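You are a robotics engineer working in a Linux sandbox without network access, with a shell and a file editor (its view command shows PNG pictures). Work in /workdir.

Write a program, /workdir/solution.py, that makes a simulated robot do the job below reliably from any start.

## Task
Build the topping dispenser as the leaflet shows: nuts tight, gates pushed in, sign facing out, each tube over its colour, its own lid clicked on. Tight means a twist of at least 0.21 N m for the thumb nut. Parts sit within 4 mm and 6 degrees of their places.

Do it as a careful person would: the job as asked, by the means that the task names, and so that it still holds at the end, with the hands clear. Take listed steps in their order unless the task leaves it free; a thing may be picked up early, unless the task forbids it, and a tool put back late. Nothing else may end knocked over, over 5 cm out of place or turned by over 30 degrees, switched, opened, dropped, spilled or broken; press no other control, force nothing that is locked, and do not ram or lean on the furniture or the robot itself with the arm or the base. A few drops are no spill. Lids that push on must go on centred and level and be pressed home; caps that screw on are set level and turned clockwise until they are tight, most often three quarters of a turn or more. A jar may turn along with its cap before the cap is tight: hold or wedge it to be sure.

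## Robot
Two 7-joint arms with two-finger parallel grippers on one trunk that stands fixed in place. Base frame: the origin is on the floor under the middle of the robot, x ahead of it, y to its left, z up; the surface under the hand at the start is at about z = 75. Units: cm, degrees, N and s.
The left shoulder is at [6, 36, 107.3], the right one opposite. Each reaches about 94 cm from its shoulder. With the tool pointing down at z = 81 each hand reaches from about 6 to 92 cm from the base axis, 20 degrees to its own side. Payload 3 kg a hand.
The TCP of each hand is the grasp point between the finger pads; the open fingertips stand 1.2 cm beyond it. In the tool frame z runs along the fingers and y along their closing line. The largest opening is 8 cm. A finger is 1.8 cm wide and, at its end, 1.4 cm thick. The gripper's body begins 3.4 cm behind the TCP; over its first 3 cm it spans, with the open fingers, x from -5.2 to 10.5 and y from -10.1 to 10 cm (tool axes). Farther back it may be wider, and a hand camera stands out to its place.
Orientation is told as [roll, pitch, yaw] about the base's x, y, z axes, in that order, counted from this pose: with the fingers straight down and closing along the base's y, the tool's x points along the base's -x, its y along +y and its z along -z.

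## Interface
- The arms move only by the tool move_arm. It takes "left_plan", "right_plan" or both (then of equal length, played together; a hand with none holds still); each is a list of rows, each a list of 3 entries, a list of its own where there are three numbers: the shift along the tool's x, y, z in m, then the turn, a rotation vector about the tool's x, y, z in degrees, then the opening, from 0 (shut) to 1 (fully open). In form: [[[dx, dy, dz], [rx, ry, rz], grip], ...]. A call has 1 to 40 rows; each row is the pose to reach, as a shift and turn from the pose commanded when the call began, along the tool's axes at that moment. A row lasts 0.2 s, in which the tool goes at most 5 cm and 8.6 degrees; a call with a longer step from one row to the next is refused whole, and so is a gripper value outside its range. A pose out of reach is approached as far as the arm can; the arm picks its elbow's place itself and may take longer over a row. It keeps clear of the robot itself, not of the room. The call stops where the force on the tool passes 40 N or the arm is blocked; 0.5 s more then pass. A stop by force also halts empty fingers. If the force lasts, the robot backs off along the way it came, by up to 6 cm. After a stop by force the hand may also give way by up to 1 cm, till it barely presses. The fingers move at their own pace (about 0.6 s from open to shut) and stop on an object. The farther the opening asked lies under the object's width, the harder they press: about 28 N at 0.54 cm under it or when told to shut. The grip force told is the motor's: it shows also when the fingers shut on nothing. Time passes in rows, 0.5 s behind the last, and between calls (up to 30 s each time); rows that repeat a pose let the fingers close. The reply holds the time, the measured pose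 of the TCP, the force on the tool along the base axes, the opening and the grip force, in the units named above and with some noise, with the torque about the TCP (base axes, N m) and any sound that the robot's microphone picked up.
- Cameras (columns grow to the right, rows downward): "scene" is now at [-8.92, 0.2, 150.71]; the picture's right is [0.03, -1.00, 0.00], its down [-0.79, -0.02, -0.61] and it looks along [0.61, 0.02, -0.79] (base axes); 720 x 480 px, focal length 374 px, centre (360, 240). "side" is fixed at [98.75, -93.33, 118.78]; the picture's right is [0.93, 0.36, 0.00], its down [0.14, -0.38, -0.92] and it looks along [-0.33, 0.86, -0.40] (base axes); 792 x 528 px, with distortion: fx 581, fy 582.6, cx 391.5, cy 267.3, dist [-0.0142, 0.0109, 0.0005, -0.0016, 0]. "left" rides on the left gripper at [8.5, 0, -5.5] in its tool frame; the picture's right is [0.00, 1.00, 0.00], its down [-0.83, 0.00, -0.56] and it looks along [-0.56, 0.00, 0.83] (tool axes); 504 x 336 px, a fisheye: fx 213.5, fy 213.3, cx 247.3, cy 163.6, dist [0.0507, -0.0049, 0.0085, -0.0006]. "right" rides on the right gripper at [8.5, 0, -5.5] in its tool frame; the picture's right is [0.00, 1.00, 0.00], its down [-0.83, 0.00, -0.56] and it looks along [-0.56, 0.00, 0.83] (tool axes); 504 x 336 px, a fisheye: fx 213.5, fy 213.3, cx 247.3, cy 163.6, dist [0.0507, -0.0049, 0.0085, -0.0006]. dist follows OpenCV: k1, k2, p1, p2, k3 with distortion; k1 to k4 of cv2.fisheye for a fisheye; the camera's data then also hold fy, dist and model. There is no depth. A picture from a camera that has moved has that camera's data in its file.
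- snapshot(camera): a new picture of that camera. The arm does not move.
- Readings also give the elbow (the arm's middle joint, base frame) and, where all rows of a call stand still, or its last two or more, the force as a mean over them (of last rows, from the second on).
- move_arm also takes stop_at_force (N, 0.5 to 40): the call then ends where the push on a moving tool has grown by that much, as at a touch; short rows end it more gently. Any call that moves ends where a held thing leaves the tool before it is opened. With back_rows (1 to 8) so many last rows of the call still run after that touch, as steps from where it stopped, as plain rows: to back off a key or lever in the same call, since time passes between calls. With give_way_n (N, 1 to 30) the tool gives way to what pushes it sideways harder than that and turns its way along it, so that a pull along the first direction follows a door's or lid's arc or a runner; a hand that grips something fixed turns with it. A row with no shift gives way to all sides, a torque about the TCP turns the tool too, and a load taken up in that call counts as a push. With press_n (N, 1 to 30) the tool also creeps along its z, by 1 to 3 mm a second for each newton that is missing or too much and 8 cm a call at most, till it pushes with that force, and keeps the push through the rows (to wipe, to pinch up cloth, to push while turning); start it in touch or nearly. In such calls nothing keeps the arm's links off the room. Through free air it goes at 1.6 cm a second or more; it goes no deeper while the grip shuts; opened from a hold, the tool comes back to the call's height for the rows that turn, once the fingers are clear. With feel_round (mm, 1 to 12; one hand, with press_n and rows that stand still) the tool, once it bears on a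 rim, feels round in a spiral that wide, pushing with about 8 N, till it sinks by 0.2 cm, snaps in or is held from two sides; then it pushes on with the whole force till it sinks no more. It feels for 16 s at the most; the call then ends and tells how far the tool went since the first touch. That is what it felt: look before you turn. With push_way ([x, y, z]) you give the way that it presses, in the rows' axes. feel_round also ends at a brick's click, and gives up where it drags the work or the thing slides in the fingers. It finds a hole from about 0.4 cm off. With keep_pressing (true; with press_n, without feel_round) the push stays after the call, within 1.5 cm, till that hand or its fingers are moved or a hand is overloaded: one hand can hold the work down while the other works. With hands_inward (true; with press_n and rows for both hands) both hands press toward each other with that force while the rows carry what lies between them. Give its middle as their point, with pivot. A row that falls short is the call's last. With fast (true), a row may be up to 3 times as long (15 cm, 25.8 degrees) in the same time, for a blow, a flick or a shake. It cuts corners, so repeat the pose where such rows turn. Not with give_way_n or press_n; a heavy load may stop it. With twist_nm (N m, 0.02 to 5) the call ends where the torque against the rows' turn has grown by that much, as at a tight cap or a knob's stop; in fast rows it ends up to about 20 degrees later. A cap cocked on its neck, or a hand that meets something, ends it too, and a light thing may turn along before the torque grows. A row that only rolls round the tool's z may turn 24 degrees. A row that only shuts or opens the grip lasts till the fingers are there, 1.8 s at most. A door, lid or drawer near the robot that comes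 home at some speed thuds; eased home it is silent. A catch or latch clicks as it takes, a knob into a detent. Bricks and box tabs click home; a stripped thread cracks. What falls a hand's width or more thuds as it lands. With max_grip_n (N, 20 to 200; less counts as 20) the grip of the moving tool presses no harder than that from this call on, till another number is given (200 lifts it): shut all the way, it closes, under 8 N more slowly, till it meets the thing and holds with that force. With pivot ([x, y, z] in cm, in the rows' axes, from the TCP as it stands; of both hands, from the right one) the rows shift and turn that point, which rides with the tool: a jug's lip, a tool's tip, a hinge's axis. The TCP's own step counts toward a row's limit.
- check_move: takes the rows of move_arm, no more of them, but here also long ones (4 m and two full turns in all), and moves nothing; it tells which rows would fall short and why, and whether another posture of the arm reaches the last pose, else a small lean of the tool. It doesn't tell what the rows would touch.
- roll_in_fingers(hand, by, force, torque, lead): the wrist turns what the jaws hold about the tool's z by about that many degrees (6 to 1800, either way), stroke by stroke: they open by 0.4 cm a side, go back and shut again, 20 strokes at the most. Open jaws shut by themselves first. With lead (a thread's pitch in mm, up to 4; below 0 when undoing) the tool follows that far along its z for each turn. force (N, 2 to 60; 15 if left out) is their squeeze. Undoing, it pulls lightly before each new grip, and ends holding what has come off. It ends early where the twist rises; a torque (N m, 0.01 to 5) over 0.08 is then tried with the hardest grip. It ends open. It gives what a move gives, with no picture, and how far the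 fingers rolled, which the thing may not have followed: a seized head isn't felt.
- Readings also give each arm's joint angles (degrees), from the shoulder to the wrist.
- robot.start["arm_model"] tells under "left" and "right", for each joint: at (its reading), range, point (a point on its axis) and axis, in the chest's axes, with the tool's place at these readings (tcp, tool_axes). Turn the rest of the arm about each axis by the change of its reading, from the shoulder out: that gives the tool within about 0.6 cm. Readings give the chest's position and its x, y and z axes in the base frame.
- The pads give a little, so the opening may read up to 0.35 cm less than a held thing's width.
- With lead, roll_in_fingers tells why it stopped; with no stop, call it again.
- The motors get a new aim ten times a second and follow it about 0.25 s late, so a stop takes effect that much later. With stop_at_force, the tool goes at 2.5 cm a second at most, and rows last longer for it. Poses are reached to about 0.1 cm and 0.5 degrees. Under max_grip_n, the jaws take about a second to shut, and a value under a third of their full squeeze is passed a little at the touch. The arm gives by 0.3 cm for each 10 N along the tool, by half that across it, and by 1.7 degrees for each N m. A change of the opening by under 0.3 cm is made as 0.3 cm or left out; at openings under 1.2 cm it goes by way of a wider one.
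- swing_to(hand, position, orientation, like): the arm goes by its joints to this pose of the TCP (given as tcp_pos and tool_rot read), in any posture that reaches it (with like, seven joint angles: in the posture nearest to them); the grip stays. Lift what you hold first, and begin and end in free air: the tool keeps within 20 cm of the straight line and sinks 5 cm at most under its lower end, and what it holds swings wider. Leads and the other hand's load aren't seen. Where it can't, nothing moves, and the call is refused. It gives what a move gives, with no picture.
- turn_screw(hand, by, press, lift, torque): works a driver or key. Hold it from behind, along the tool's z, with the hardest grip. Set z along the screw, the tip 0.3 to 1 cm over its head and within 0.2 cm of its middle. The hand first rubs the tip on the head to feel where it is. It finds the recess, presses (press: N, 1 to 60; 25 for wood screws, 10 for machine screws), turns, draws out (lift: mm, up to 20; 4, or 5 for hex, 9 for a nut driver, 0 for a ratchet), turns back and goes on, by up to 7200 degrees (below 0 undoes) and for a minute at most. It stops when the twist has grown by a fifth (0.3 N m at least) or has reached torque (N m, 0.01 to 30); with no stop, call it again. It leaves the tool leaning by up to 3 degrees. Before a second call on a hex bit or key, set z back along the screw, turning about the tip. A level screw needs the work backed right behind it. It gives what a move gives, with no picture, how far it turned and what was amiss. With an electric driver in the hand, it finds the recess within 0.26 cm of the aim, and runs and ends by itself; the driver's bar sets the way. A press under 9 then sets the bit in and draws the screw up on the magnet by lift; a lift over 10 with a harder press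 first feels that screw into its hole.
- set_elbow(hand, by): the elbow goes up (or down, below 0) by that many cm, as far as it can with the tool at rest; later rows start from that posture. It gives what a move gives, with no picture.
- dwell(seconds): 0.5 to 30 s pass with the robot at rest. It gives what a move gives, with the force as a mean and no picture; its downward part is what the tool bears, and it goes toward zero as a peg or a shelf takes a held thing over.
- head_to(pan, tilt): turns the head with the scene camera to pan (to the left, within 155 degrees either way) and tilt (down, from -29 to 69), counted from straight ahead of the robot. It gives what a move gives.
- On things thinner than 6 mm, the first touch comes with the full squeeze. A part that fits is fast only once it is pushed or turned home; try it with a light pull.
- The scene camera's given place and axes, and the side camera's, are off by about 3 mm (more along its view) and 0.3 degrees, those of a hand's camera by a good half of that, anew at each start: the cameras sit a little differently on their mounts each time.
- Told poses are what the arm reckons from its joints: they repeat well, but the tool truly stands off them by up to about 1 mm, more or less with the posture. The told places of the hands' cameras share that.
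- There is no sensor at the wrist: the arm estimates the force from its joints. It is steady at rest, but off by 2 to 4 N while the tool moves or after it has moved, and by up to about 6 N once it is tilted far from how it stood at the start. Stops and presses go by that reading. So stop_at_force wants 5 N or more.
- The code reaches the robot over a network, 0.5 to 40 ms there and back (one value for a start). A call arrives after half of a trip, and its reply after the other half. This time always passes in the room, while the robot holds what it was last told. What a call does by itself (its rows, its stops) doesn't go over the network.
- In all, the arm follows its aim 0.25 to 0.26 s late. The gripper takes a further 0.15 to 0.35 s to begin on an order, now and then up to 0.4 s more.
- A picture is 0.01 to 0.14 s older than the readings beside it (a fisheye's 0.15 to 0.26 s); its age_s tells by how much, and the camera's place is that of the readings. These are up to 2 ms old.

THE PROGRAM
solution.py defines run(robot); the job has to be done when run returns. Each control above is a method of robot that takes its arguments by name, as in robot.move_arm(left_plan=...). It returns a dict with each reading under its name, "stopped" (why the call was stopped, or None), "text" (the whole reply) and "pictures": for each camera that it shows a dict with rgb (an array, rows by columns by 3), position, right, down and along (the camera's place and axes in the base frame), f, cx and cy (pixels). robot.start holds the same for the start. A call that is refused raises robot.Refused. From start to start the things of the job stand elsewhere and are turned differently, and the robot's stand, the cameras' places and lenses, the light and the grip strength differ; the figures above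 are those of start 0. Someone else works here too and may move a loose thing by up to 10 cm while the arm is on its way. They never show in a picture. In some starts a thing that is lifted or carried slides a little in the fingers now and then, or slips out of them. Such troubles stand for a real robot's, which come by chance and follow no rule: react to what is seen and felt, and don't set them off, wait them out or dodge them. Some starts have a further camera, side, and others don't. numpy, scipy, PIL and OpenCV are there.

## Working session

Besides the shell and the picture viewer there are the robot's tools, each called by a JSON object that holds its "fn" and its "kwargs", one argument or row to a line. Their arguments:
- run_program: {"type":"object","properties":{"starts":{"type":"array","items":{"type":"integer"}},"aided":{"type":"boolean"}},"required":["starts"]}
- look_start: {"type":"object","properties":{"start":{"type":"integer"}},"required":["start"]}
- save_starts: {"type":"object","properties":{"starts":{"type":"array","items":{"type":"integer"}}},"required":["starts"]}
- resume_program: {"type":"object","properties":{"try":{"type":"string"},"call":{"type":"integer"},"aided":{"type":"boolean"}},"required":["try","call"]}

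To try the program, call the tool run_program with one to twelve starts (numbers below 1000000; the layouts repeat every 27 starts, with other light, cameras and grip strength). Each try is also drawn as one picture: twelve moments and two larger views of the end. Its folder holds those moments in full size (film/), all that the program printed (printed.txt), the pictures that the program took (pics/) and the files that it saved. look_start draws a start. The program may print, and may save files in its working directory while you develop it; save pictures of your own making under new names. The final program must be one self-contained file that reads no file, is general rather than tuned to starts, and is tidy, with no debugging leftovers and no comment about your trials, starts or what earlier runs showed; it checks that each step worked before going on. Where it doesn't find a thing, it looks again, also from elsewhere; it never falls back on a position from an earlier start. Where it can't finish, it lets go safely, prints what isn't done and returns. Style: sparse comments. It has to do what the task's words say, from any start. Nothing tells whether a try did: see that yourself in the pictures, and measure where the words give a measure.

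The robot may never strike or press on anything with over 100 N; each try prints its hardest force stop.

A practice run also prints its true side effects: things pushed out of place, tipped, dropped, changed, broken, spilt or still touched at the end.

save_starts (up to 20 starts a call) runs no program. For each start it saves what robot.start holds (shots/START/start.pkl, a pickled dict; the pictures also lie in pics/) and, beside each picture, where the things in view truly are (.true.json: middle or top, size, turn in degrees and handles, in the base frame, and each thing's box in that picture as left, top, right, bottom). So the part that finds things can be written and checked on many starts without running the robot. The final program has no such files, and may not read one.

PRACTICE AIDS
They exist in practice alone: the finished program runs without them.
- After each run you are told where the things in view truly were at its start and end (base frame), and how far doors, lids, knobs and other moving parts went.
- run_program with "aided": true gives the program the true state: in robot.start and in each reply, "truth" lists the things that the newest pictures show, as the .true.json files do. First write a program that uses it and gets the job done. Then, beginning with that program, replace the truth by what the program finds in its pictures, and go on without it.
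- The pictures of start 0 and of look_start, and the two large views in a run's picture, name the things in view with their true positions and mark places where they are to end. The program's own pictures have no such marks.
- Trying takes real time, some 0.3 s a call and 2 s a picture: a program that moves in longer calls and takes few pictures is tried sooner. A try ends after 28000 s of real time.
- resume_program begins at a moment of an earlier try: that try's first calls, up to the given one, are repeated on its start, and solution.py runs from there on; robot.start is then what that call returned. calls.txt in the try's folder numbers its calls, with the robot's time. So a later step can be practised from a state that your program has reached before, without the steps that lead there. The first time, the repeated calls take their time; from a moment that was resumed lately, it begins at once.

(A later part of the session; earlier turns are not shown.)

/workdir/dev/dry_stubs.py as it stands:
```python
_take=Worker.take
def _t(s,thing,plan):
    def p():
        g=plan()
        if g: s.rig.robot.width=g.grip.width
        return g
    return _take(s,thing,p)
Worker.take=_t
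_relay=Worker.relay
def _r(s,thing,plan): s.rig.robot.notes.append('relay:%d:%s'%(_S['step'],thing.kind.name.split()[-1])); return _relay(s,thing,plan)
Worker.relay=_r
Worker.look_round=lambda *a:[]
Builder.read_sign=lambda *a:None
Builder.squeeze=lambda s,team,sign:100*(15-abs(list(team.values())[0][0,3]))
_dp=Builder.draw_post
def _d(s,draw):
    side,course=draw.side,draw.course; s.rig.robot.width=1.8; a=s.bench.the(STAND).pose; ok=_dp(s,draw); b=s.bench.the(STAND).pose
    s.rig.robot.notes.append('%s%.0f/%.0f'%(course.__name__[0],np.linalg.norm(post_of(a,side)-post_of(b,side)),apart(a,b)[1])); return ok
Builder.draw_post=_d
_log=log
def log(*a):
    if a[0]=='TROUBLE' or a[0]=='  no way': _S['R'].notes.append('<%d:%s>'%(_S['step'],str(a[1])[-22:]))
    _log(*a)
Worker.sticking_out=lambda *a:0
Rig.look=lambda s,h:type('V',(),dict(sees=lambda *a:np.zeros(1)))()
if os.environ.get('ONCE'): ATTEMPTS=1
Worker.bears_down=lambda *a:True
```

```bash
cd /workdir && cat dev/harness.py dev/dry.py dev/ed.py; cp -r src /tmp/src_047
```

```text
# ---- practice harness
import sys, time, pickle, traceback
cv2.setNumThreads(1)
np.set_printoptions(suppress=True, linewidth=200, precision=2)
KINDS = {k.name: k for k in list(globals().values()) + LIDS if isinstance(k, Kind)}
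_S = dict(file=None, t0=time.time(), calls=0, pics=0, quiet=False)
def log(*a):
    if _S['quiet']: return
    text = ' '.join('%.2f' % x if isinstance(x, (float, np.floating)) else str(x) for x in a)
    if _S['file'] is None: print(text)
    else: print('[%d %ds]' % (_S['calls'], time.time() - _S['t0']), text, file=_S['file'], flush=True)
def P(pose): return '(%.2f %.2f %.2f|%.1f t%.1f)' % (*pose[:3, 3], yaw_of(pose), tilt_of(pose))
def dump(bench):
    if _S['file']:
        pickle.dump([(t.kind.name, t.pose, t.score, t.flavour) for t in [bench.table, bench.wall] + bench.things], open('bench_%04d.pkl' % _S['calls'], 'wb'))
def undump(rows):
    b = Bench.__new__(Bench); b.table, b.wall, *b.things = [Thing(KINDS[r[0]], np.array(r[1]), *r[2:4]) for r in rows]; rim = b.table.surface()[:, :2]; b.area = rim.min(0) - 2, rim.max(0) + 2; return b
def overlay(v, things, s=2, box=None, gamma=.8):
    im = cv2.resize(np.clip(255 * (v.rgb[..., ::-1] / 255) ** gamma, 0, 255).astype('u1'), None, fx=s, fy=s, interpolation=cv2.INTER_CUBIC)
    v = copy.copy(v); v.carried = []
    for t in things:
        m = Matches(v, t.kind.shape, t.pose, 4, [(u.kind.shape, u.pose) for u in things if u is not t])
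        tr = m.trust() / m.weight
        for p, w in zip(m.pixels, tr): cv2.circle(im, tuple(np.round((p + .5) * s - .5).astype(int).tolist()), 1 if s > 1 else 0, (0, 255, 0) if w > .4 else (0, 0, 255), -1)
    return im if box is None else im[box[1] * s:box[3] * s, box[0] * s:box[2] * s]
_call, _look = Rig.call, Rig.look
def _flush(rig):
    last = _S.pop('view', None)
    if last and _S['file']:
        n, v, hand, gap = last
        with open('views.pkl', 'ab') as f:
            pickle.dump(dict(call=n, pic=_S['pics'], hand=hand.name, tool=v.tool, mount=inverse(v.tool) @ v.pose, gap=gap, grey=v.grey,
                things=[(t.kind.name, t.pose, t.score, t.flavour) for t in [rig.bench.table, rig.bench.wall] + rig.bench.things] if rig.bench else None), f)
class _TimeUp(BaseException): pass
def _logged(self, control, **a):
    _flush(self)
    if _S['file'] and time.time() - _S['t0'] > globals().get('TIME_CAP', 6200): raise _TimeUp()
    r = _call(self, control, **a); _S['calls'] += 1
    if control == 'snapshot' and _S['file']:
        p = r['pictures'][a['camera']]; p = dict({k: p[k] for k in ('f', 'fy', 'cx', 'cy', 'dist')}, jpg=cv2.imencode('.jpg', np.asarray(p['rgb'])[..., ::-1], [cv2.IMWRITE_JPEG_QUALITY, 96, cv2.IMWRITE_JPEG_SAMPLING_FACTOR, cv2.IMWRITE_JPEG_SAMPLING_FACTOR_444])[1].tobytes(), truth=r.get('truth'))
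        with open('jpg_%02d.pkl' % (_S['calls'] // 100), 'ab') as f: pickle.dump((_S['calls'], p), f)
    extra = [l for l in r['text'].split('\n') if l and not l.startswith(('left_', 'right_', 'chest', 'head', 'clock'))]
    opts = {k: v for k, v in a.items() if not k.endswith('_plan')}
    if control != 'snapshot' and (r['stopped'] or opts):
        h = a.get('hand') or ('left' if 'left_plan' in a else 'right')
        log('   ', control, {k: np.round(v, 2).tolist() if isinstance(v, (list, float)) else v for k, v in opts.items()}, h, self.reply[h + '_tcp_pos'], 'F', self.reply[h + '_contact_force'], 'T', self.reply[h + '_ft_torque'], 'gap', self.reply[h + '_finger_gap'], ' | '.join(extra)[:400])
    elif any('sound' in l.lower() or 'heard' in l.lower() for l in extra): log('   ', control, ' | '.join(extra)[:300])
    return r
def _looked(self, hand):
    v = _look(self, hand); _S['rig'] = self; _S['pics'] += 1; _S['view'] = (_S['calls'], v, hand, hand.gap); return v
Rig.call, Rig.look = _logged, _looked
_run = run
def run(robot):
    _S['file'] = open('log.txt', 'w'); _S['t0'] = time.time(); _S['calls'] = _S['pics'] = 0
    st = globals().get('RESUME')
    if st:
        _S['calls'] = st['calls']; fake = dict(right=[1, 0, 0], down=[0, 1, 0], along=[0, 0, 1], position=[0, 0, 0])
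        robot.start.update(pictures=dict(left=fake, right=fake), arm_model=dict(left=st['hands'][0][3], right=st['hands'][1][3]))
    try: (globals().get('practice') or _run)(robot)
    except _TimeUp: log('TIME UP'); print('practice time cap reached')
    except Exception: log(traceback.format_exc()); print(traceback.format_exc()[-250:])
    if 'rig' in _S: _flush(_S['rig'])
    log('end; cpu', time.process_time())

def _state(b):
    T = [b.bench.table, b.bench.wall] + b.bench.things
    return dict(step=_S['step'], calls=_S['calls'], reply={k: v for k, v in b.rig.reply.items() if k.startswith(('left_', 'right_', 'chest'))}, things=[(t.kind.name, t.pose, t.score, t.flavour, T.index(t.parent) if t.parent else None) for t in T], area=b.bench.area,
        fitted={(k.name, p): T.index(t) for (k, p), t in b.fitted.items()}, hands=[(h.mount, h.grey, h.opening, h.model) for h in b.rig.hands],
        rest={k: v for k, v in vars(b).items() if isinstance(v, np.ndarray)})
def restore(b, st):
    b.bench = b.rig.bench = undump(st['things']); b.bench.area = st['area']; b.planner = Planner(b.rig)
    T = [b.bench.table, b.bench.wall] + b.bench.things
    for t, r in zip(T, st['things']): t.parent = T[r[4]] if r[4] else None
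    b.fitted = {(KINDS[k], p): T[i] for (k, p), i in st['fitted'].items()}
    for h, r in zip(b.rig.hands, st['hands']): h.mount, h.grey, h.opening, h.model = r
    vars(b).update(st['rest']); b.planner.holder_home = st['rest'].get('holder_home')
def skip(b, name):
    _S['step'] = _S.get('step', -1) + 1
    st = globals().get('RESUME')
    if st and _S['step'] < st['step'] or _S['step'] > globals().get('LAST', 99) + 1 or _S['step'] in globals().get('SKIP', ()): return True
    if st and _S['step'] == st['step']: restore(b, st)
    log('STEP', _S['step'], name)
    b.holder_home = b.planner and b.planner.holder_home
    if b.bench: pickle.dump(_state(b), open('state_%02d.pkl' % _S['step'], 'wb'))
    return _S['step'] > globals().get('LAST', 99)
"""dry.py STATE|layout...: runs the planning and motion logic on a kinematic stand-in, with perfect sight."""
exec(open('/workdir/dev/lib.py').read())
VERB='-v' in sys.argv; _S['quiet']=not VERB
class Dry(FakeRobot):
    width=0
    def answer(s,**k): return dict(stopped=None,text='',**k)
    def put(s,h,pose,q):
        s.rig.reply.update({h.name+'_tcp_pos':pose[:3,3].copy(),h.name+'_tool_rot':Rotation.from_matrix((pose@FINGERS_DOWN)[:3,:3]).as_euler('xyz',True),h.name+'_joint angles':q})
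    def move_arm(s,**a):
        s.calls+=1
        for h in s.rig.hands:
            rows=a.get(h.name+'_plan')
            if not rows: continue
            p0=last=h.pose; q=h.reading('joint angles')
            for d,r,g in rows:
                pose=p0@shift(*np.array(d)*100)@turn(*r); dd,da=apart(last,pose); last=pose; s.rows+=1
                assert dd<5 and da<8.6,('long row',dd,da)
                for _ in range(2):
                    tool,pts,ax=h.chain(q); J=np.vstack([np.radians(np.cross(ax,tool[:3,3]-pts)).T,ax.T]); q=q+J.T@np.linalg.solve(J@J.T+1e-4*np.eye(6),difference(tool,pose))
                s.put(h,pose,q); T=[s.rig.bench.wall]+s.rig.bench.others(h.load,*[t for t in s.rig.bench.every(SIGN) if s.rig.other(h).load is t])
                if dd>.01 or da>.1:
                    own=h.balls(pose,h.gap,(pts[3],pts[4],ax[4]*np.sign(ax[4]@(pts[4]-pts[3])))); rm=s.rig.rooms(own,T)
                    if rm.min()<-.05 and not (g==0 and T[rm.argmin()].kind in (STAND,*LIDS) and not h.load) and T[rm.argmin()].kind is not SIGN: log('HIT',T[rm.argmin()].kind.name,rm.min(),own[(T[rm.argmin()].distance(own[:,:3])-own[:,3]).argmin(),3],h.gap,[(f.name,f.lineno) for f in traceback.extract_stack()[4:-3]]); s.hits[(_S['step'],T[rm.argmin()].kind.name)]=round(min(rm.min(),s.hits.get((_S['step'],T[rm.argmin()].kind.name),0)),1)
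            s.rig.reply[h.name+'_finger_gap']=g*8 if g else s.width
        return s.answer()
    def set_elbow(s,hand,by):
        h=s.rig.hands[hand=='right']; s.put(h,h.pose,np.array(h.posture(h.pose)[0])); return s.answer()
    def swing_to(s,hand,**a): return s.set_elbow(hand,0)
    def roll_in_fingers(s,hand,**a): s.rig.reply[hand+'_finger_gap']=3.75; return {'stopped':'torque asked for','text':'','fingers rolled':2200}
    def dwell(s,**a): return s.answer()
Rig.call=_call; Rig.look=lambda s,h:None
Worker.refit=lambda *a,**k:True; Worker.check_hold=lambda *a,**k:None; examine=lambda kind,pose,*a,**k:Thing(kind,pose)
exec(open('/workdir/dev/dry_stubs.py').read())
def dry(name):
    R=_S['R']=Dry(); R.calls=R.rows=0; R.hits={}; t0=time.time(); _S['step']=-1
    if '/' in name: B=builder(name); first=int(name[-2:])
    else:
        B=Builder(FakeRobot()); b=B.bench=B.rig.bench=bench(name); B.planner=Planner(B.rig); first=1
        if not b.every(SIGN): b.things.append(Thing(SIGN,b.the(HOLDER).pose@IN_HOLDER))
        sg=[t for t in truth(name) if 'sign' in t['name']][0]
        if abs(wrapped(yaw_of(b.the(HOLDER).pose)-sg['yaw']))>90: b.the(HOLDER).pose=b.the(HOLDER).pose@turn(z=180)
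        b.the(SIGN).pose=b.the(HOLDER).pose@IN_HOLDER; b.the(SIGN).parent=b.the(HOLDER)
        for t in b.things:
            if t.kind in SMALL+LARGE and tilt_of(t.pose)<5: t.pose[2,3]=75+(.65 if t.pose[2,3]>75.35 else 0)
    R.rig=B.rig; B.rig.robot=R
    if '/' not in name:
        for h in B.rig.hands: R.put(h,h.rest,np.array(h.posture(h.rest)[0]))
    out='ok'; notes=R.notes=[]
    for k,(nm,step) in enumerate(B.steps()):
        if k<first or k>LAST: continue
        _S['step']=k; log('STEP',k,nm); tag=name.split('/')[-1].split('_')[0]
        if tag!='state' and not os.environ.get('NOSAVE'): pickle.dump(_state(B),open('/workdir/runs/dry/%s_%02d.pkl'%(tag,k),'wb'))
        try: B.persist(step)
        except Trouble as e:
            out='FAIL %d %s: %s [%s]'%(k,nm,e,' '.join(f.name for f in traceback.extract_tb(e.__traceback__)[2:]))
            if VERB: traceback.print_exc()
            break
    print(name,out,'calls',R.calls,'rows',R.rows,'%.0fs'%(time.time()-t0),' '.join(notes),' '.join('!%d:%s%.1f'%(a,b,v) for (a,b),v in R.hits.items()),flush=True); return B
LAST=int(os.environ.get('LAST',99))
if __name__=='__main__':
    for n in sys.argv[1:]:
        if n[0]!='-': B=dry(n)
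def ed(p,*pairs):
    p='/workdir/'+p if '/' in p else __import__('glob').glob(f'/workdir/src/{p}*.py')[0]; s=open(p).read()
    for a,b in zip(pairs[::2],pairs[1::2]):
        assert s.count(a)>=1,(p,a); s=s.replace(a,b)
    open(p,'w').write(s)
def cut(p,a,b,new=''):
    p=__import__('glob').glob(f'/workdir/src/{p}*.py')[0]; s=open(p).read(); i=s.index(a); j=s.index(b,i+1) if b else len(s)
    open(p,'w').write(s[:i]+new+s[j:])
```

```bash
cd /workdir && wc src/* && cat src/20_parts.py
```

```text
   310   1402  11754 src/10_geometry.py
   260   1645  12818 src/20_parts.py
   300   1907  16413 src/30_view.py
   212   1307  10887 src/40_find.py
   142    914   7823 src/45_bench.py
   433   2645  22847 src/50_arm.py
   550   3489  30247 src/60_plan.py
   578   3170  31377 src/70_handle.py
   292   1407  14514 src/90_run.py
  3077  17886 158680 total


# ---------------------------------------------------------------- the kit

SIDES = (-1, 1)
COLUMNS = (-1, 0, 1)
PITCH = 7.6
ROW_Y = 0.7
POST_X = 14.0
CLIP_Y = -4.9
BASE_TOP = 1.6
POST_TOP = 9.4
TRAY_FLOOR = 0.4
NUT_HEIGHT = 1.77
SIGN_LENGTH = 18
BRIDGE_TOP = POST_TOP + 1.2
FLAVOURS = ("brown", "pink", "green")


@dataclass(frozen=True)
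class Grip:
    """Where the TCP goes on a part, how wide the part is there, and the hand's turns about the part's z."""
    centre: tuple
    width: float
    yaws: tuple = (0,)
    cost: float = 0.0
    play: float = 1.6
    pitches: tuple = (-180, 180)
    rough: bool = False  # good only for moving the part on the table
    slant: tuple = (0, 0, 0)  # of the grip's axes against the part's


@dataclass(eq=False)
class Kind:
    name: str
    shape: Shape
    period: int = 360  # of its symmetry about z, 0 if it is round
    grips: tuple = ()
    tipped: tuple = ()  # other ways to lie than upright
    rights_itself: tuple = ()  # tilts from which it drops to a less tipped way to lie
    leads: tuple = ((0, 0, 0),)  # the points that enter its seat first
    twins: tuple = ()  # turns after which it looks nearly the same
    deck: float = None  # the height at which a fallen part may lie on it

    @cached_property
    def symmetries(self):
        return [turn(z=yaw) for yaw in range(0, 360, self.period or 15)]

    @cached_property
    def propped(self):
        """Evenly spread ways to lean on something."""
        step, most = (8, 40) if self.shape.radius > 6 else (30 if self.period else 12, 180)
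        return [self.resting(turn(x=tilt) @ turn(z=spin)) for tilt in spread(0, most, step)[1:]
                for spin in np.arange(0, self.period or 1, step / max(np.sin(np.radians(tilt)), 0.01))]

    def resting(self, rotation):
        return shift(z=-apply(rotation, self.shape.skin)[:, 2].min()) @ rotation

    def tilted(self, pose, tilt):
        """A pose on the table like the given one, but with another tilt."""
        return raised(self.resting(pose @ turn(*tilt_axis(pose) * (tilt - tilt_of(pose)))), TABLE_Z)

    def less_tipped(self, pose):
        """The poses in which a part that is turned back from this one may be let go, the most upright first."""
        ups = np.array([(way @ symmetry)[2, :3] for way in self.tipped for symmetry in self.symmetries])
        tilts = [tilt for tilt in map(round, map(tilt_of, self.tipped))
                 if tilt < tilt_of(pose) - 20 and (ups @ self.tilted(pose, tilt)[2, :3]).max() > 0.98]
        tilts += [tilt for tilt in self.rights_itself if tilt < tilt_of(pose) - 50]
        return [self.tilted(pose, tilt) for tilt in sorted({0, *tilts})]

    def settled(self, pose):
        return self.tilted(pose, max(tilt for tilt in (0, *map(tilt_of, self.tipped)) if tilt < tilt_of(pose) + 5))


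@dataclass(eq=False)
class Thing:
    kind: Kind
    pose: np.ndarray
    score: float = 1.0
    flavour: str = None
    parent: "Thing" = None

    @property
    def centre(self):
        return apply(self.pose, self.kind.shape.centre)

    def distance(self, points):
        return self.kind.shape.distance(apply(inverse(self.pose), points))

    def is_near(self, other):
        return np.linalg.norm(self.centre - other.centre) < 0.9 * min(self.kind.shape.radius, 3.5)

    def bears(self, other):
        x, y, z = apply(inverse(self.pose), other.centre)
        return z > (self.kind.deck or np.inf) and self.kind.shape.distance(np.array([(x, y, 0.1)]))[0] < 0

    def covers(self, other):
        back = inverse(self.pose)
        return self.kind.shape.hides(apply(back, other.surface(80)), apply(back, other.centre + 50 * UP)).mean() > 0.25

    def surface(self, count=10000):
        return apply(self.pose, thinned(self.kind.shape.skin, count))


def span(half, middle=0.0):
    return middle - half, middle + half


def stand_shape():
    rib, clip = (BASE_TOP, BASE_TOP + 0.4), (BASE_TOP, 2.8)
    solids = [Box(span(15.74), span(6.03), (0, 1.43), "black")]
    for side in SIDES:
        solids += [Round((BASE_TOP, POST_TOP), 0.9, at=(side * POST_X, ROW_Y)),
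                   Round((POST_TOP, 11.65), 0.37, at=(side * POST_X, ROW_Y)),
                   Box(span(6.05), span(0.14, ROW_Y + side * 4.05), rib),
                   Box(span(0.14, side * 11.85), span(2.5, ROW_Y), rib),
                   Box(span(0.15, side * 9.25), span(0.62, CLIP_Y), clip)]
        solids += [Box(span(0.84, side * 8.26), span(0.16, CLIP_Y + cheek * 0.46), clip) for cheek in SIDES]
    return Shape(solids)


def tray_shape():
    solids = [Box(span(11.2), span(3.4), (0, 0.28), "grey", drawn=False)]
    solids += [Round((0.28, 0.72), 2.94, bore=2.67, at=(k * PITCH, 0)) for k in COLUMNS]
    for side, (half, z) in itertools.product(SIDES, ((3.42, (0.2, 0.7)), (3.55, (0.7, 1.2)), (3.66, (1.2, 1.6)))):
        solids += [Box(span(7.8 + half), span(0.05, side * half), z, drawn=False),
                   Box(span(0.05, side * (7.8 + half)), span(half), z, drawn=False)]
    return Shape(solids, [rectangle(7.8 + half, half, z, 0.3) for half, z in ((3.77, 1.6), (3.58, 1.6), (3.32, 0.28))])


def bridge_shape():
    ribs = [Box(span(0.125, k * PITCH + side * 2.645), span(2.2), (1.2, 1.6), drawn=False)
            for k in COLUMNS for side in SIDES]
    holes = [(k * PITCH, 0, 1.15, -9) for k in COLUMNS] + [(side * POST_X, 0, 0.45, -9) for side in SIDES]
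    return Shape([Box(span(15.7), span(2.8), (0, 1.2), "wood", holes=holes)] + ribs)


def valve_shape():
    return Shape([Round((0, 2.2), 1.06), Box(span(2.4), span(2.5), (2.2, 2.66), "grey"),
                  *[Box((side * 1.59, side * 2.4), span(2.5), (2.66, 3.52)) for side in SIDES],
                  Box(span(2.4), span(2.5), (3.52, 4.04), "grey"), Round((4.04, 5.5), 2.06, bore=1.6)], step=0.2)


def sign_shape():
    labels = [Box(span(2.8, 6 * k), (-0.23, -0.2), (1.4, 2.5), colour, drawn=False)
              for k, colour in enumerate(FLAVOURS, -1)]
    back = Box(span(SIGN_LENGTH / 2), (0.19, 0.2), (1.4, 2.5), "grey", drawn=False)
    return Shape([Box(span(SIGN_LENGTH / 2), span(0.2), (0, 2.6)), back, *labels], step=0.2)


def cup_shape():
    return Shape([Round((0, 0.33), 2.45), Round((0.33, 3.15), 2.45, "grey", bore=2.16)], step=0.2)


def gate_shape():
    return Shape([Box(span(1.39), (-1.85, 2.88), (0, 0.7), "orange"),
                  Box(span(1.39), (2.88, 3.19), (0.17, 0.53), drawn=False),
                  Box(span(1.36), (-3.18, -1.85), (0, 2.53), "orange")],
                 [segment((-1.39, 3.19, z), (1.39, 3.19, z), 0.2) for z in (0.17, 0.53)], step=0.2)


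def tube_shape(spout="filled", filling="filled"):
    return Shape([Round((0, 1.85), 1.48, spout), Round((1.85, 3.05), (1.48, 2.45), spout),
                  Round((3.05, 7.5), 2.45, filling), Round((7.5, 8.9), 2.45), Round((8.9, 9.1), 2.45, "grey")],
                 [circle(0, 0, 3.05, 2.45, 0.2)], step=0.2)


def lid_shape(colour):
    return Shape([Round((0, 0.7), 2.79, colour, bore=2.5), Round((0.7, 1.37), 2.79, colour)], step=0.2)


def holder_shape():
    rails = [Box(span(6), (side * 0.35, side * 0.94), (0.56, 1.56), "wood") for side in SIDES]
    return Shape([Box(span(6), span(2.2), (0, 0.56), "wood")] + rails)


def outline_shape(top):
    return Shape([Box(span(15.7), span(2.8, ROW_Y), (POST_TOP, 12.4)), Box(span(10.4), span(2.8, ROW_Y), (12.4, top))],
                 step=2)


def axial_grips(width, *heights, yaws=(0,)):
    return tuple(Grip((0, 0, z), width, yaws, 0.3 * k) for k, z in enumerate(heights))


def round_grips(width, *heights):
    """Grips on the axis, and one short of it for a part that is hard to reach."""
    return axial_grips(width, *heights) + (Grip((0.9, 0, heights[1]), width, (0,), 5, 1.6, (30, 60), True),)


def turning_grips(width, *heights):
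    """Slanted grips just short of the axis, with which a flat round part can be stood on its rim."""
    return tuple(Grip((0.3 * side, 0, z), width, (0,), 1, 1.6, tuple(sorted((38 * side, 150 * side))), True)
                 for z in heights for side in SIDES)


def makeshift_grips(thing):
    """Level grips from all sides on a part as it lies. It may turn as the fingers shut."""
    skin, rotation, grips = thing.surface(), thing.pose[:3, :3], []
    grid = np.stack(np.meshgrid(*map(spread, skin.min(0), skin.max(0), [0.12] * 3)), -1).reshape(-1, 3)
    body = grid[thing.distance(grid) < 0.05] - thing.pose[:3, 3]
    low, high = body[:, 2].min(), body[:, 2].max()
    for tips, yaw in itertools.product((high - 0.9, (low + high) / 2 - 0.45), range(0, 180, 15)):
        upper = body[body[:, 2] > tips] @ turn(z=yaw)[:3, :3]
        middle = upper[:, 0].mean()
        x, y, z = upper[np.abs(upper[:, 0] - middle) < 0.9].T
        width, core = np.ptp(y), y[(np.abs(x - middle) < 0.3) & (z > tips + 0.3)]
        if width < 7 and len(core) and np.ptp(y[z > tips + 0.3]) > width - 0.15:
            centre = apply(turn(z=yaw), (middle, y.min() + width / 2, tips + 1.25))
            grips.append(Grip(tuple(centre), width, (yaw, yaw + 180), 3 * (width - np.ptp(core)), min(1.6, 8 - width),
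                              (-52, 52), True, tuple(rotvec(rotation.T))))
    return grips


ON_SIDE, UPSIDE_DOWN = turn(x=90), turn(x=180)
ACROSS = (90, 270)
STAND = Kind("stand", stand_shape(), deck=BASE_TOP)
TRAY = Kind("crumb tray", tray_shape(), 180,
            tuple(Grip((x, 3.6, z), 0.3, (0, 180), z + abs(x)) for x in (0, -4, 4, -8, 8) for z in (1.95, 2.15)),
            deck=TRAY_FLOOR)
BRIDGE = Kind("bridge", bridge_shape(), 180,
              axial_grips(5.6, 1.4, 1.7) + tuple(Grip((x, 0, z), 5.54, ACROSS, z + x / 4, 0.66)
                                                for x in (0, PITCH) for z in (2.46, 2.6, 2.7)),
              leads=((-POST_X, 0, 0), (POST_X, 0, 0)), deck=1.2)
CUP = Kind("cup", cup_shape(), 0, round_grips(4.9, 2.95, 3.25, 2.0, 1.3), (ON_SIDE, UPSIDE_DOWN), (15, 30, 105))
NUT = Kind("thumb nut", Shape([Round((0.4, NUT_HEIGHT), 1.46, "black", bore=0.39), Round((0, 0.4), 0.9)], step=0.2), 0,
           axial_grips(2.95, 1.6, 1.95) + turning_grips(2.95, 1.7, 0.1), (ON_SIDE, UPSIDE_DOWN), (15, 30, 105))
VALVE = Kind("valve body", valve_shape(), 180,
             (Grip((0, 0, 5.5), 4.1, range(0, 180, 15), pitches=(0, 0)), Grip((0, 0, 5.72), 4.1, range(0, 180, 15), 0.3),
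              Grip((0, 0, 3.7), 4.8, (90,), -3), Grip((0, 0, 3.7), 5.0, cost=-3),
              Grip((0, 0, 2.3), 4.8, (90,), 2, rough=True)),
             tuple(turn(*axis) for tilt in (56, 90, 103) for axis in ((tilt, 0), (0, tilt))) + (UPSIDE_DOWN,),
             twins=(turn(z=90),))
GATE = Kind("slide gate", gate_shape(), 360,
            (Grip((0, -2.9, 2.0), 2.8, ACROSS), Grip((0, -2.5, 1.9), 2.8, ACROSS, 0.3),
             Grip((0, -3.4, 2.0), 2.8, ACROSS, 1.5), Grip((0, -2.52, 2.4), 1.35, (0, 180), 0.5),
             *[Grip((0.5 * side, -2.52, 2.4), 1.35, (0, 180), 2, rough=True) for side in SIDES],
             *[Grip((0, -1.4, z), 2.8, ACROSS, 2, rough=True) for z in (1.7, 0.2)]),
            (turn(y=90), turn(y=-90), turn(x=90), turn(x=-160)), (15, 30, 70), ((-1.4, 3.2, 0), (1.4, 3.2, 0)))
TUBE = Kind("tube", tube_shape(), 0, round_grips(5.0, 7.4, 8.4, 6.0, 4.6), (ON_SIDE,))
TUBE_SHAPES = {flavour: tube_shape(flavour, "black" if flavour == "brown" else flavour) for flavour in FLAVOURS}
LIDS = [Kind(f"{colour} lid", lid_shape(colour), 0, round_grips(5.6, 1.4, 1.7) + turning_grips(5.6, -0.3),
             (ON_SIDE, UPSIDE_DOWN), (15, 30)) for colour in FLAVOURS]
SIGN = Kind("sign", sign_shape(), 360, (Grip((0, 0, 2.6), 0.4, (0, 180)),), (turn(x=90), turn(x=-90)))
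HOLDER = Kind("sign holder", holder_shape(), 360,
              tuple(Grip((0, 0, z), 1.9, (0, 180), cost, pitches=(-20, 20)) for z, cost in ((1.95, 0), (2.2, 0.5))))
IN_HOLDER = shift(z=0.6)
RACK_FLOOR = 0.65
RACK_HOLES = [(8.2 * k, y, radius, RACK_FLOOR) for k in COLUMNS for y, radius in ((4, 1.64), (-4, 1.25))]
RACK = Kind("rack", Shape([Box(span(11.5), span(7), (0, 2.75), "wood", holes=RACK_HOLES)]), deck=2.75)
LEAFLET = Kind("leaflet", Shape([Box(span(21), (0, 0.1), (0.5, 30.5), "grey")],
                                [segment((x, 0, 1.3), (x, 0, 27.4), 0.6) for x in (-10.1, 0, 10.1)]
                                + [segment((-20, 0, z), (20, 0, z), 0.6) for z in (10, 18.7, 27.4)], step=0.6))
LEAFLET_LEAN = turn(x=-30)
EASEL_FOOT = Kind("easel", Shape([Box(span(21), (0, 18.5), (0, 0.5))], step=1), deck=0.5)
TABLE_HALF = np.array([40.5, 60.0])
TABLE = Kind("table", Shape([Box(*map(span, TABLE_HALF), (-0.1, 0), "grey")], step=1.5), 180, deck=0)
ELBOW_ROOM = Kind("room for a hand", Shape([Round((-5, 10), 11)], step=3))
HALF_BUILT, BUILT = Kind("half a dispenser", outline_shape(13.9)), Kind("dispenser", outline_shape(22.4))
WALL = Kind("wall", Shape([Box(span(150), (0, 40), (0, 100))], step=10))
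```

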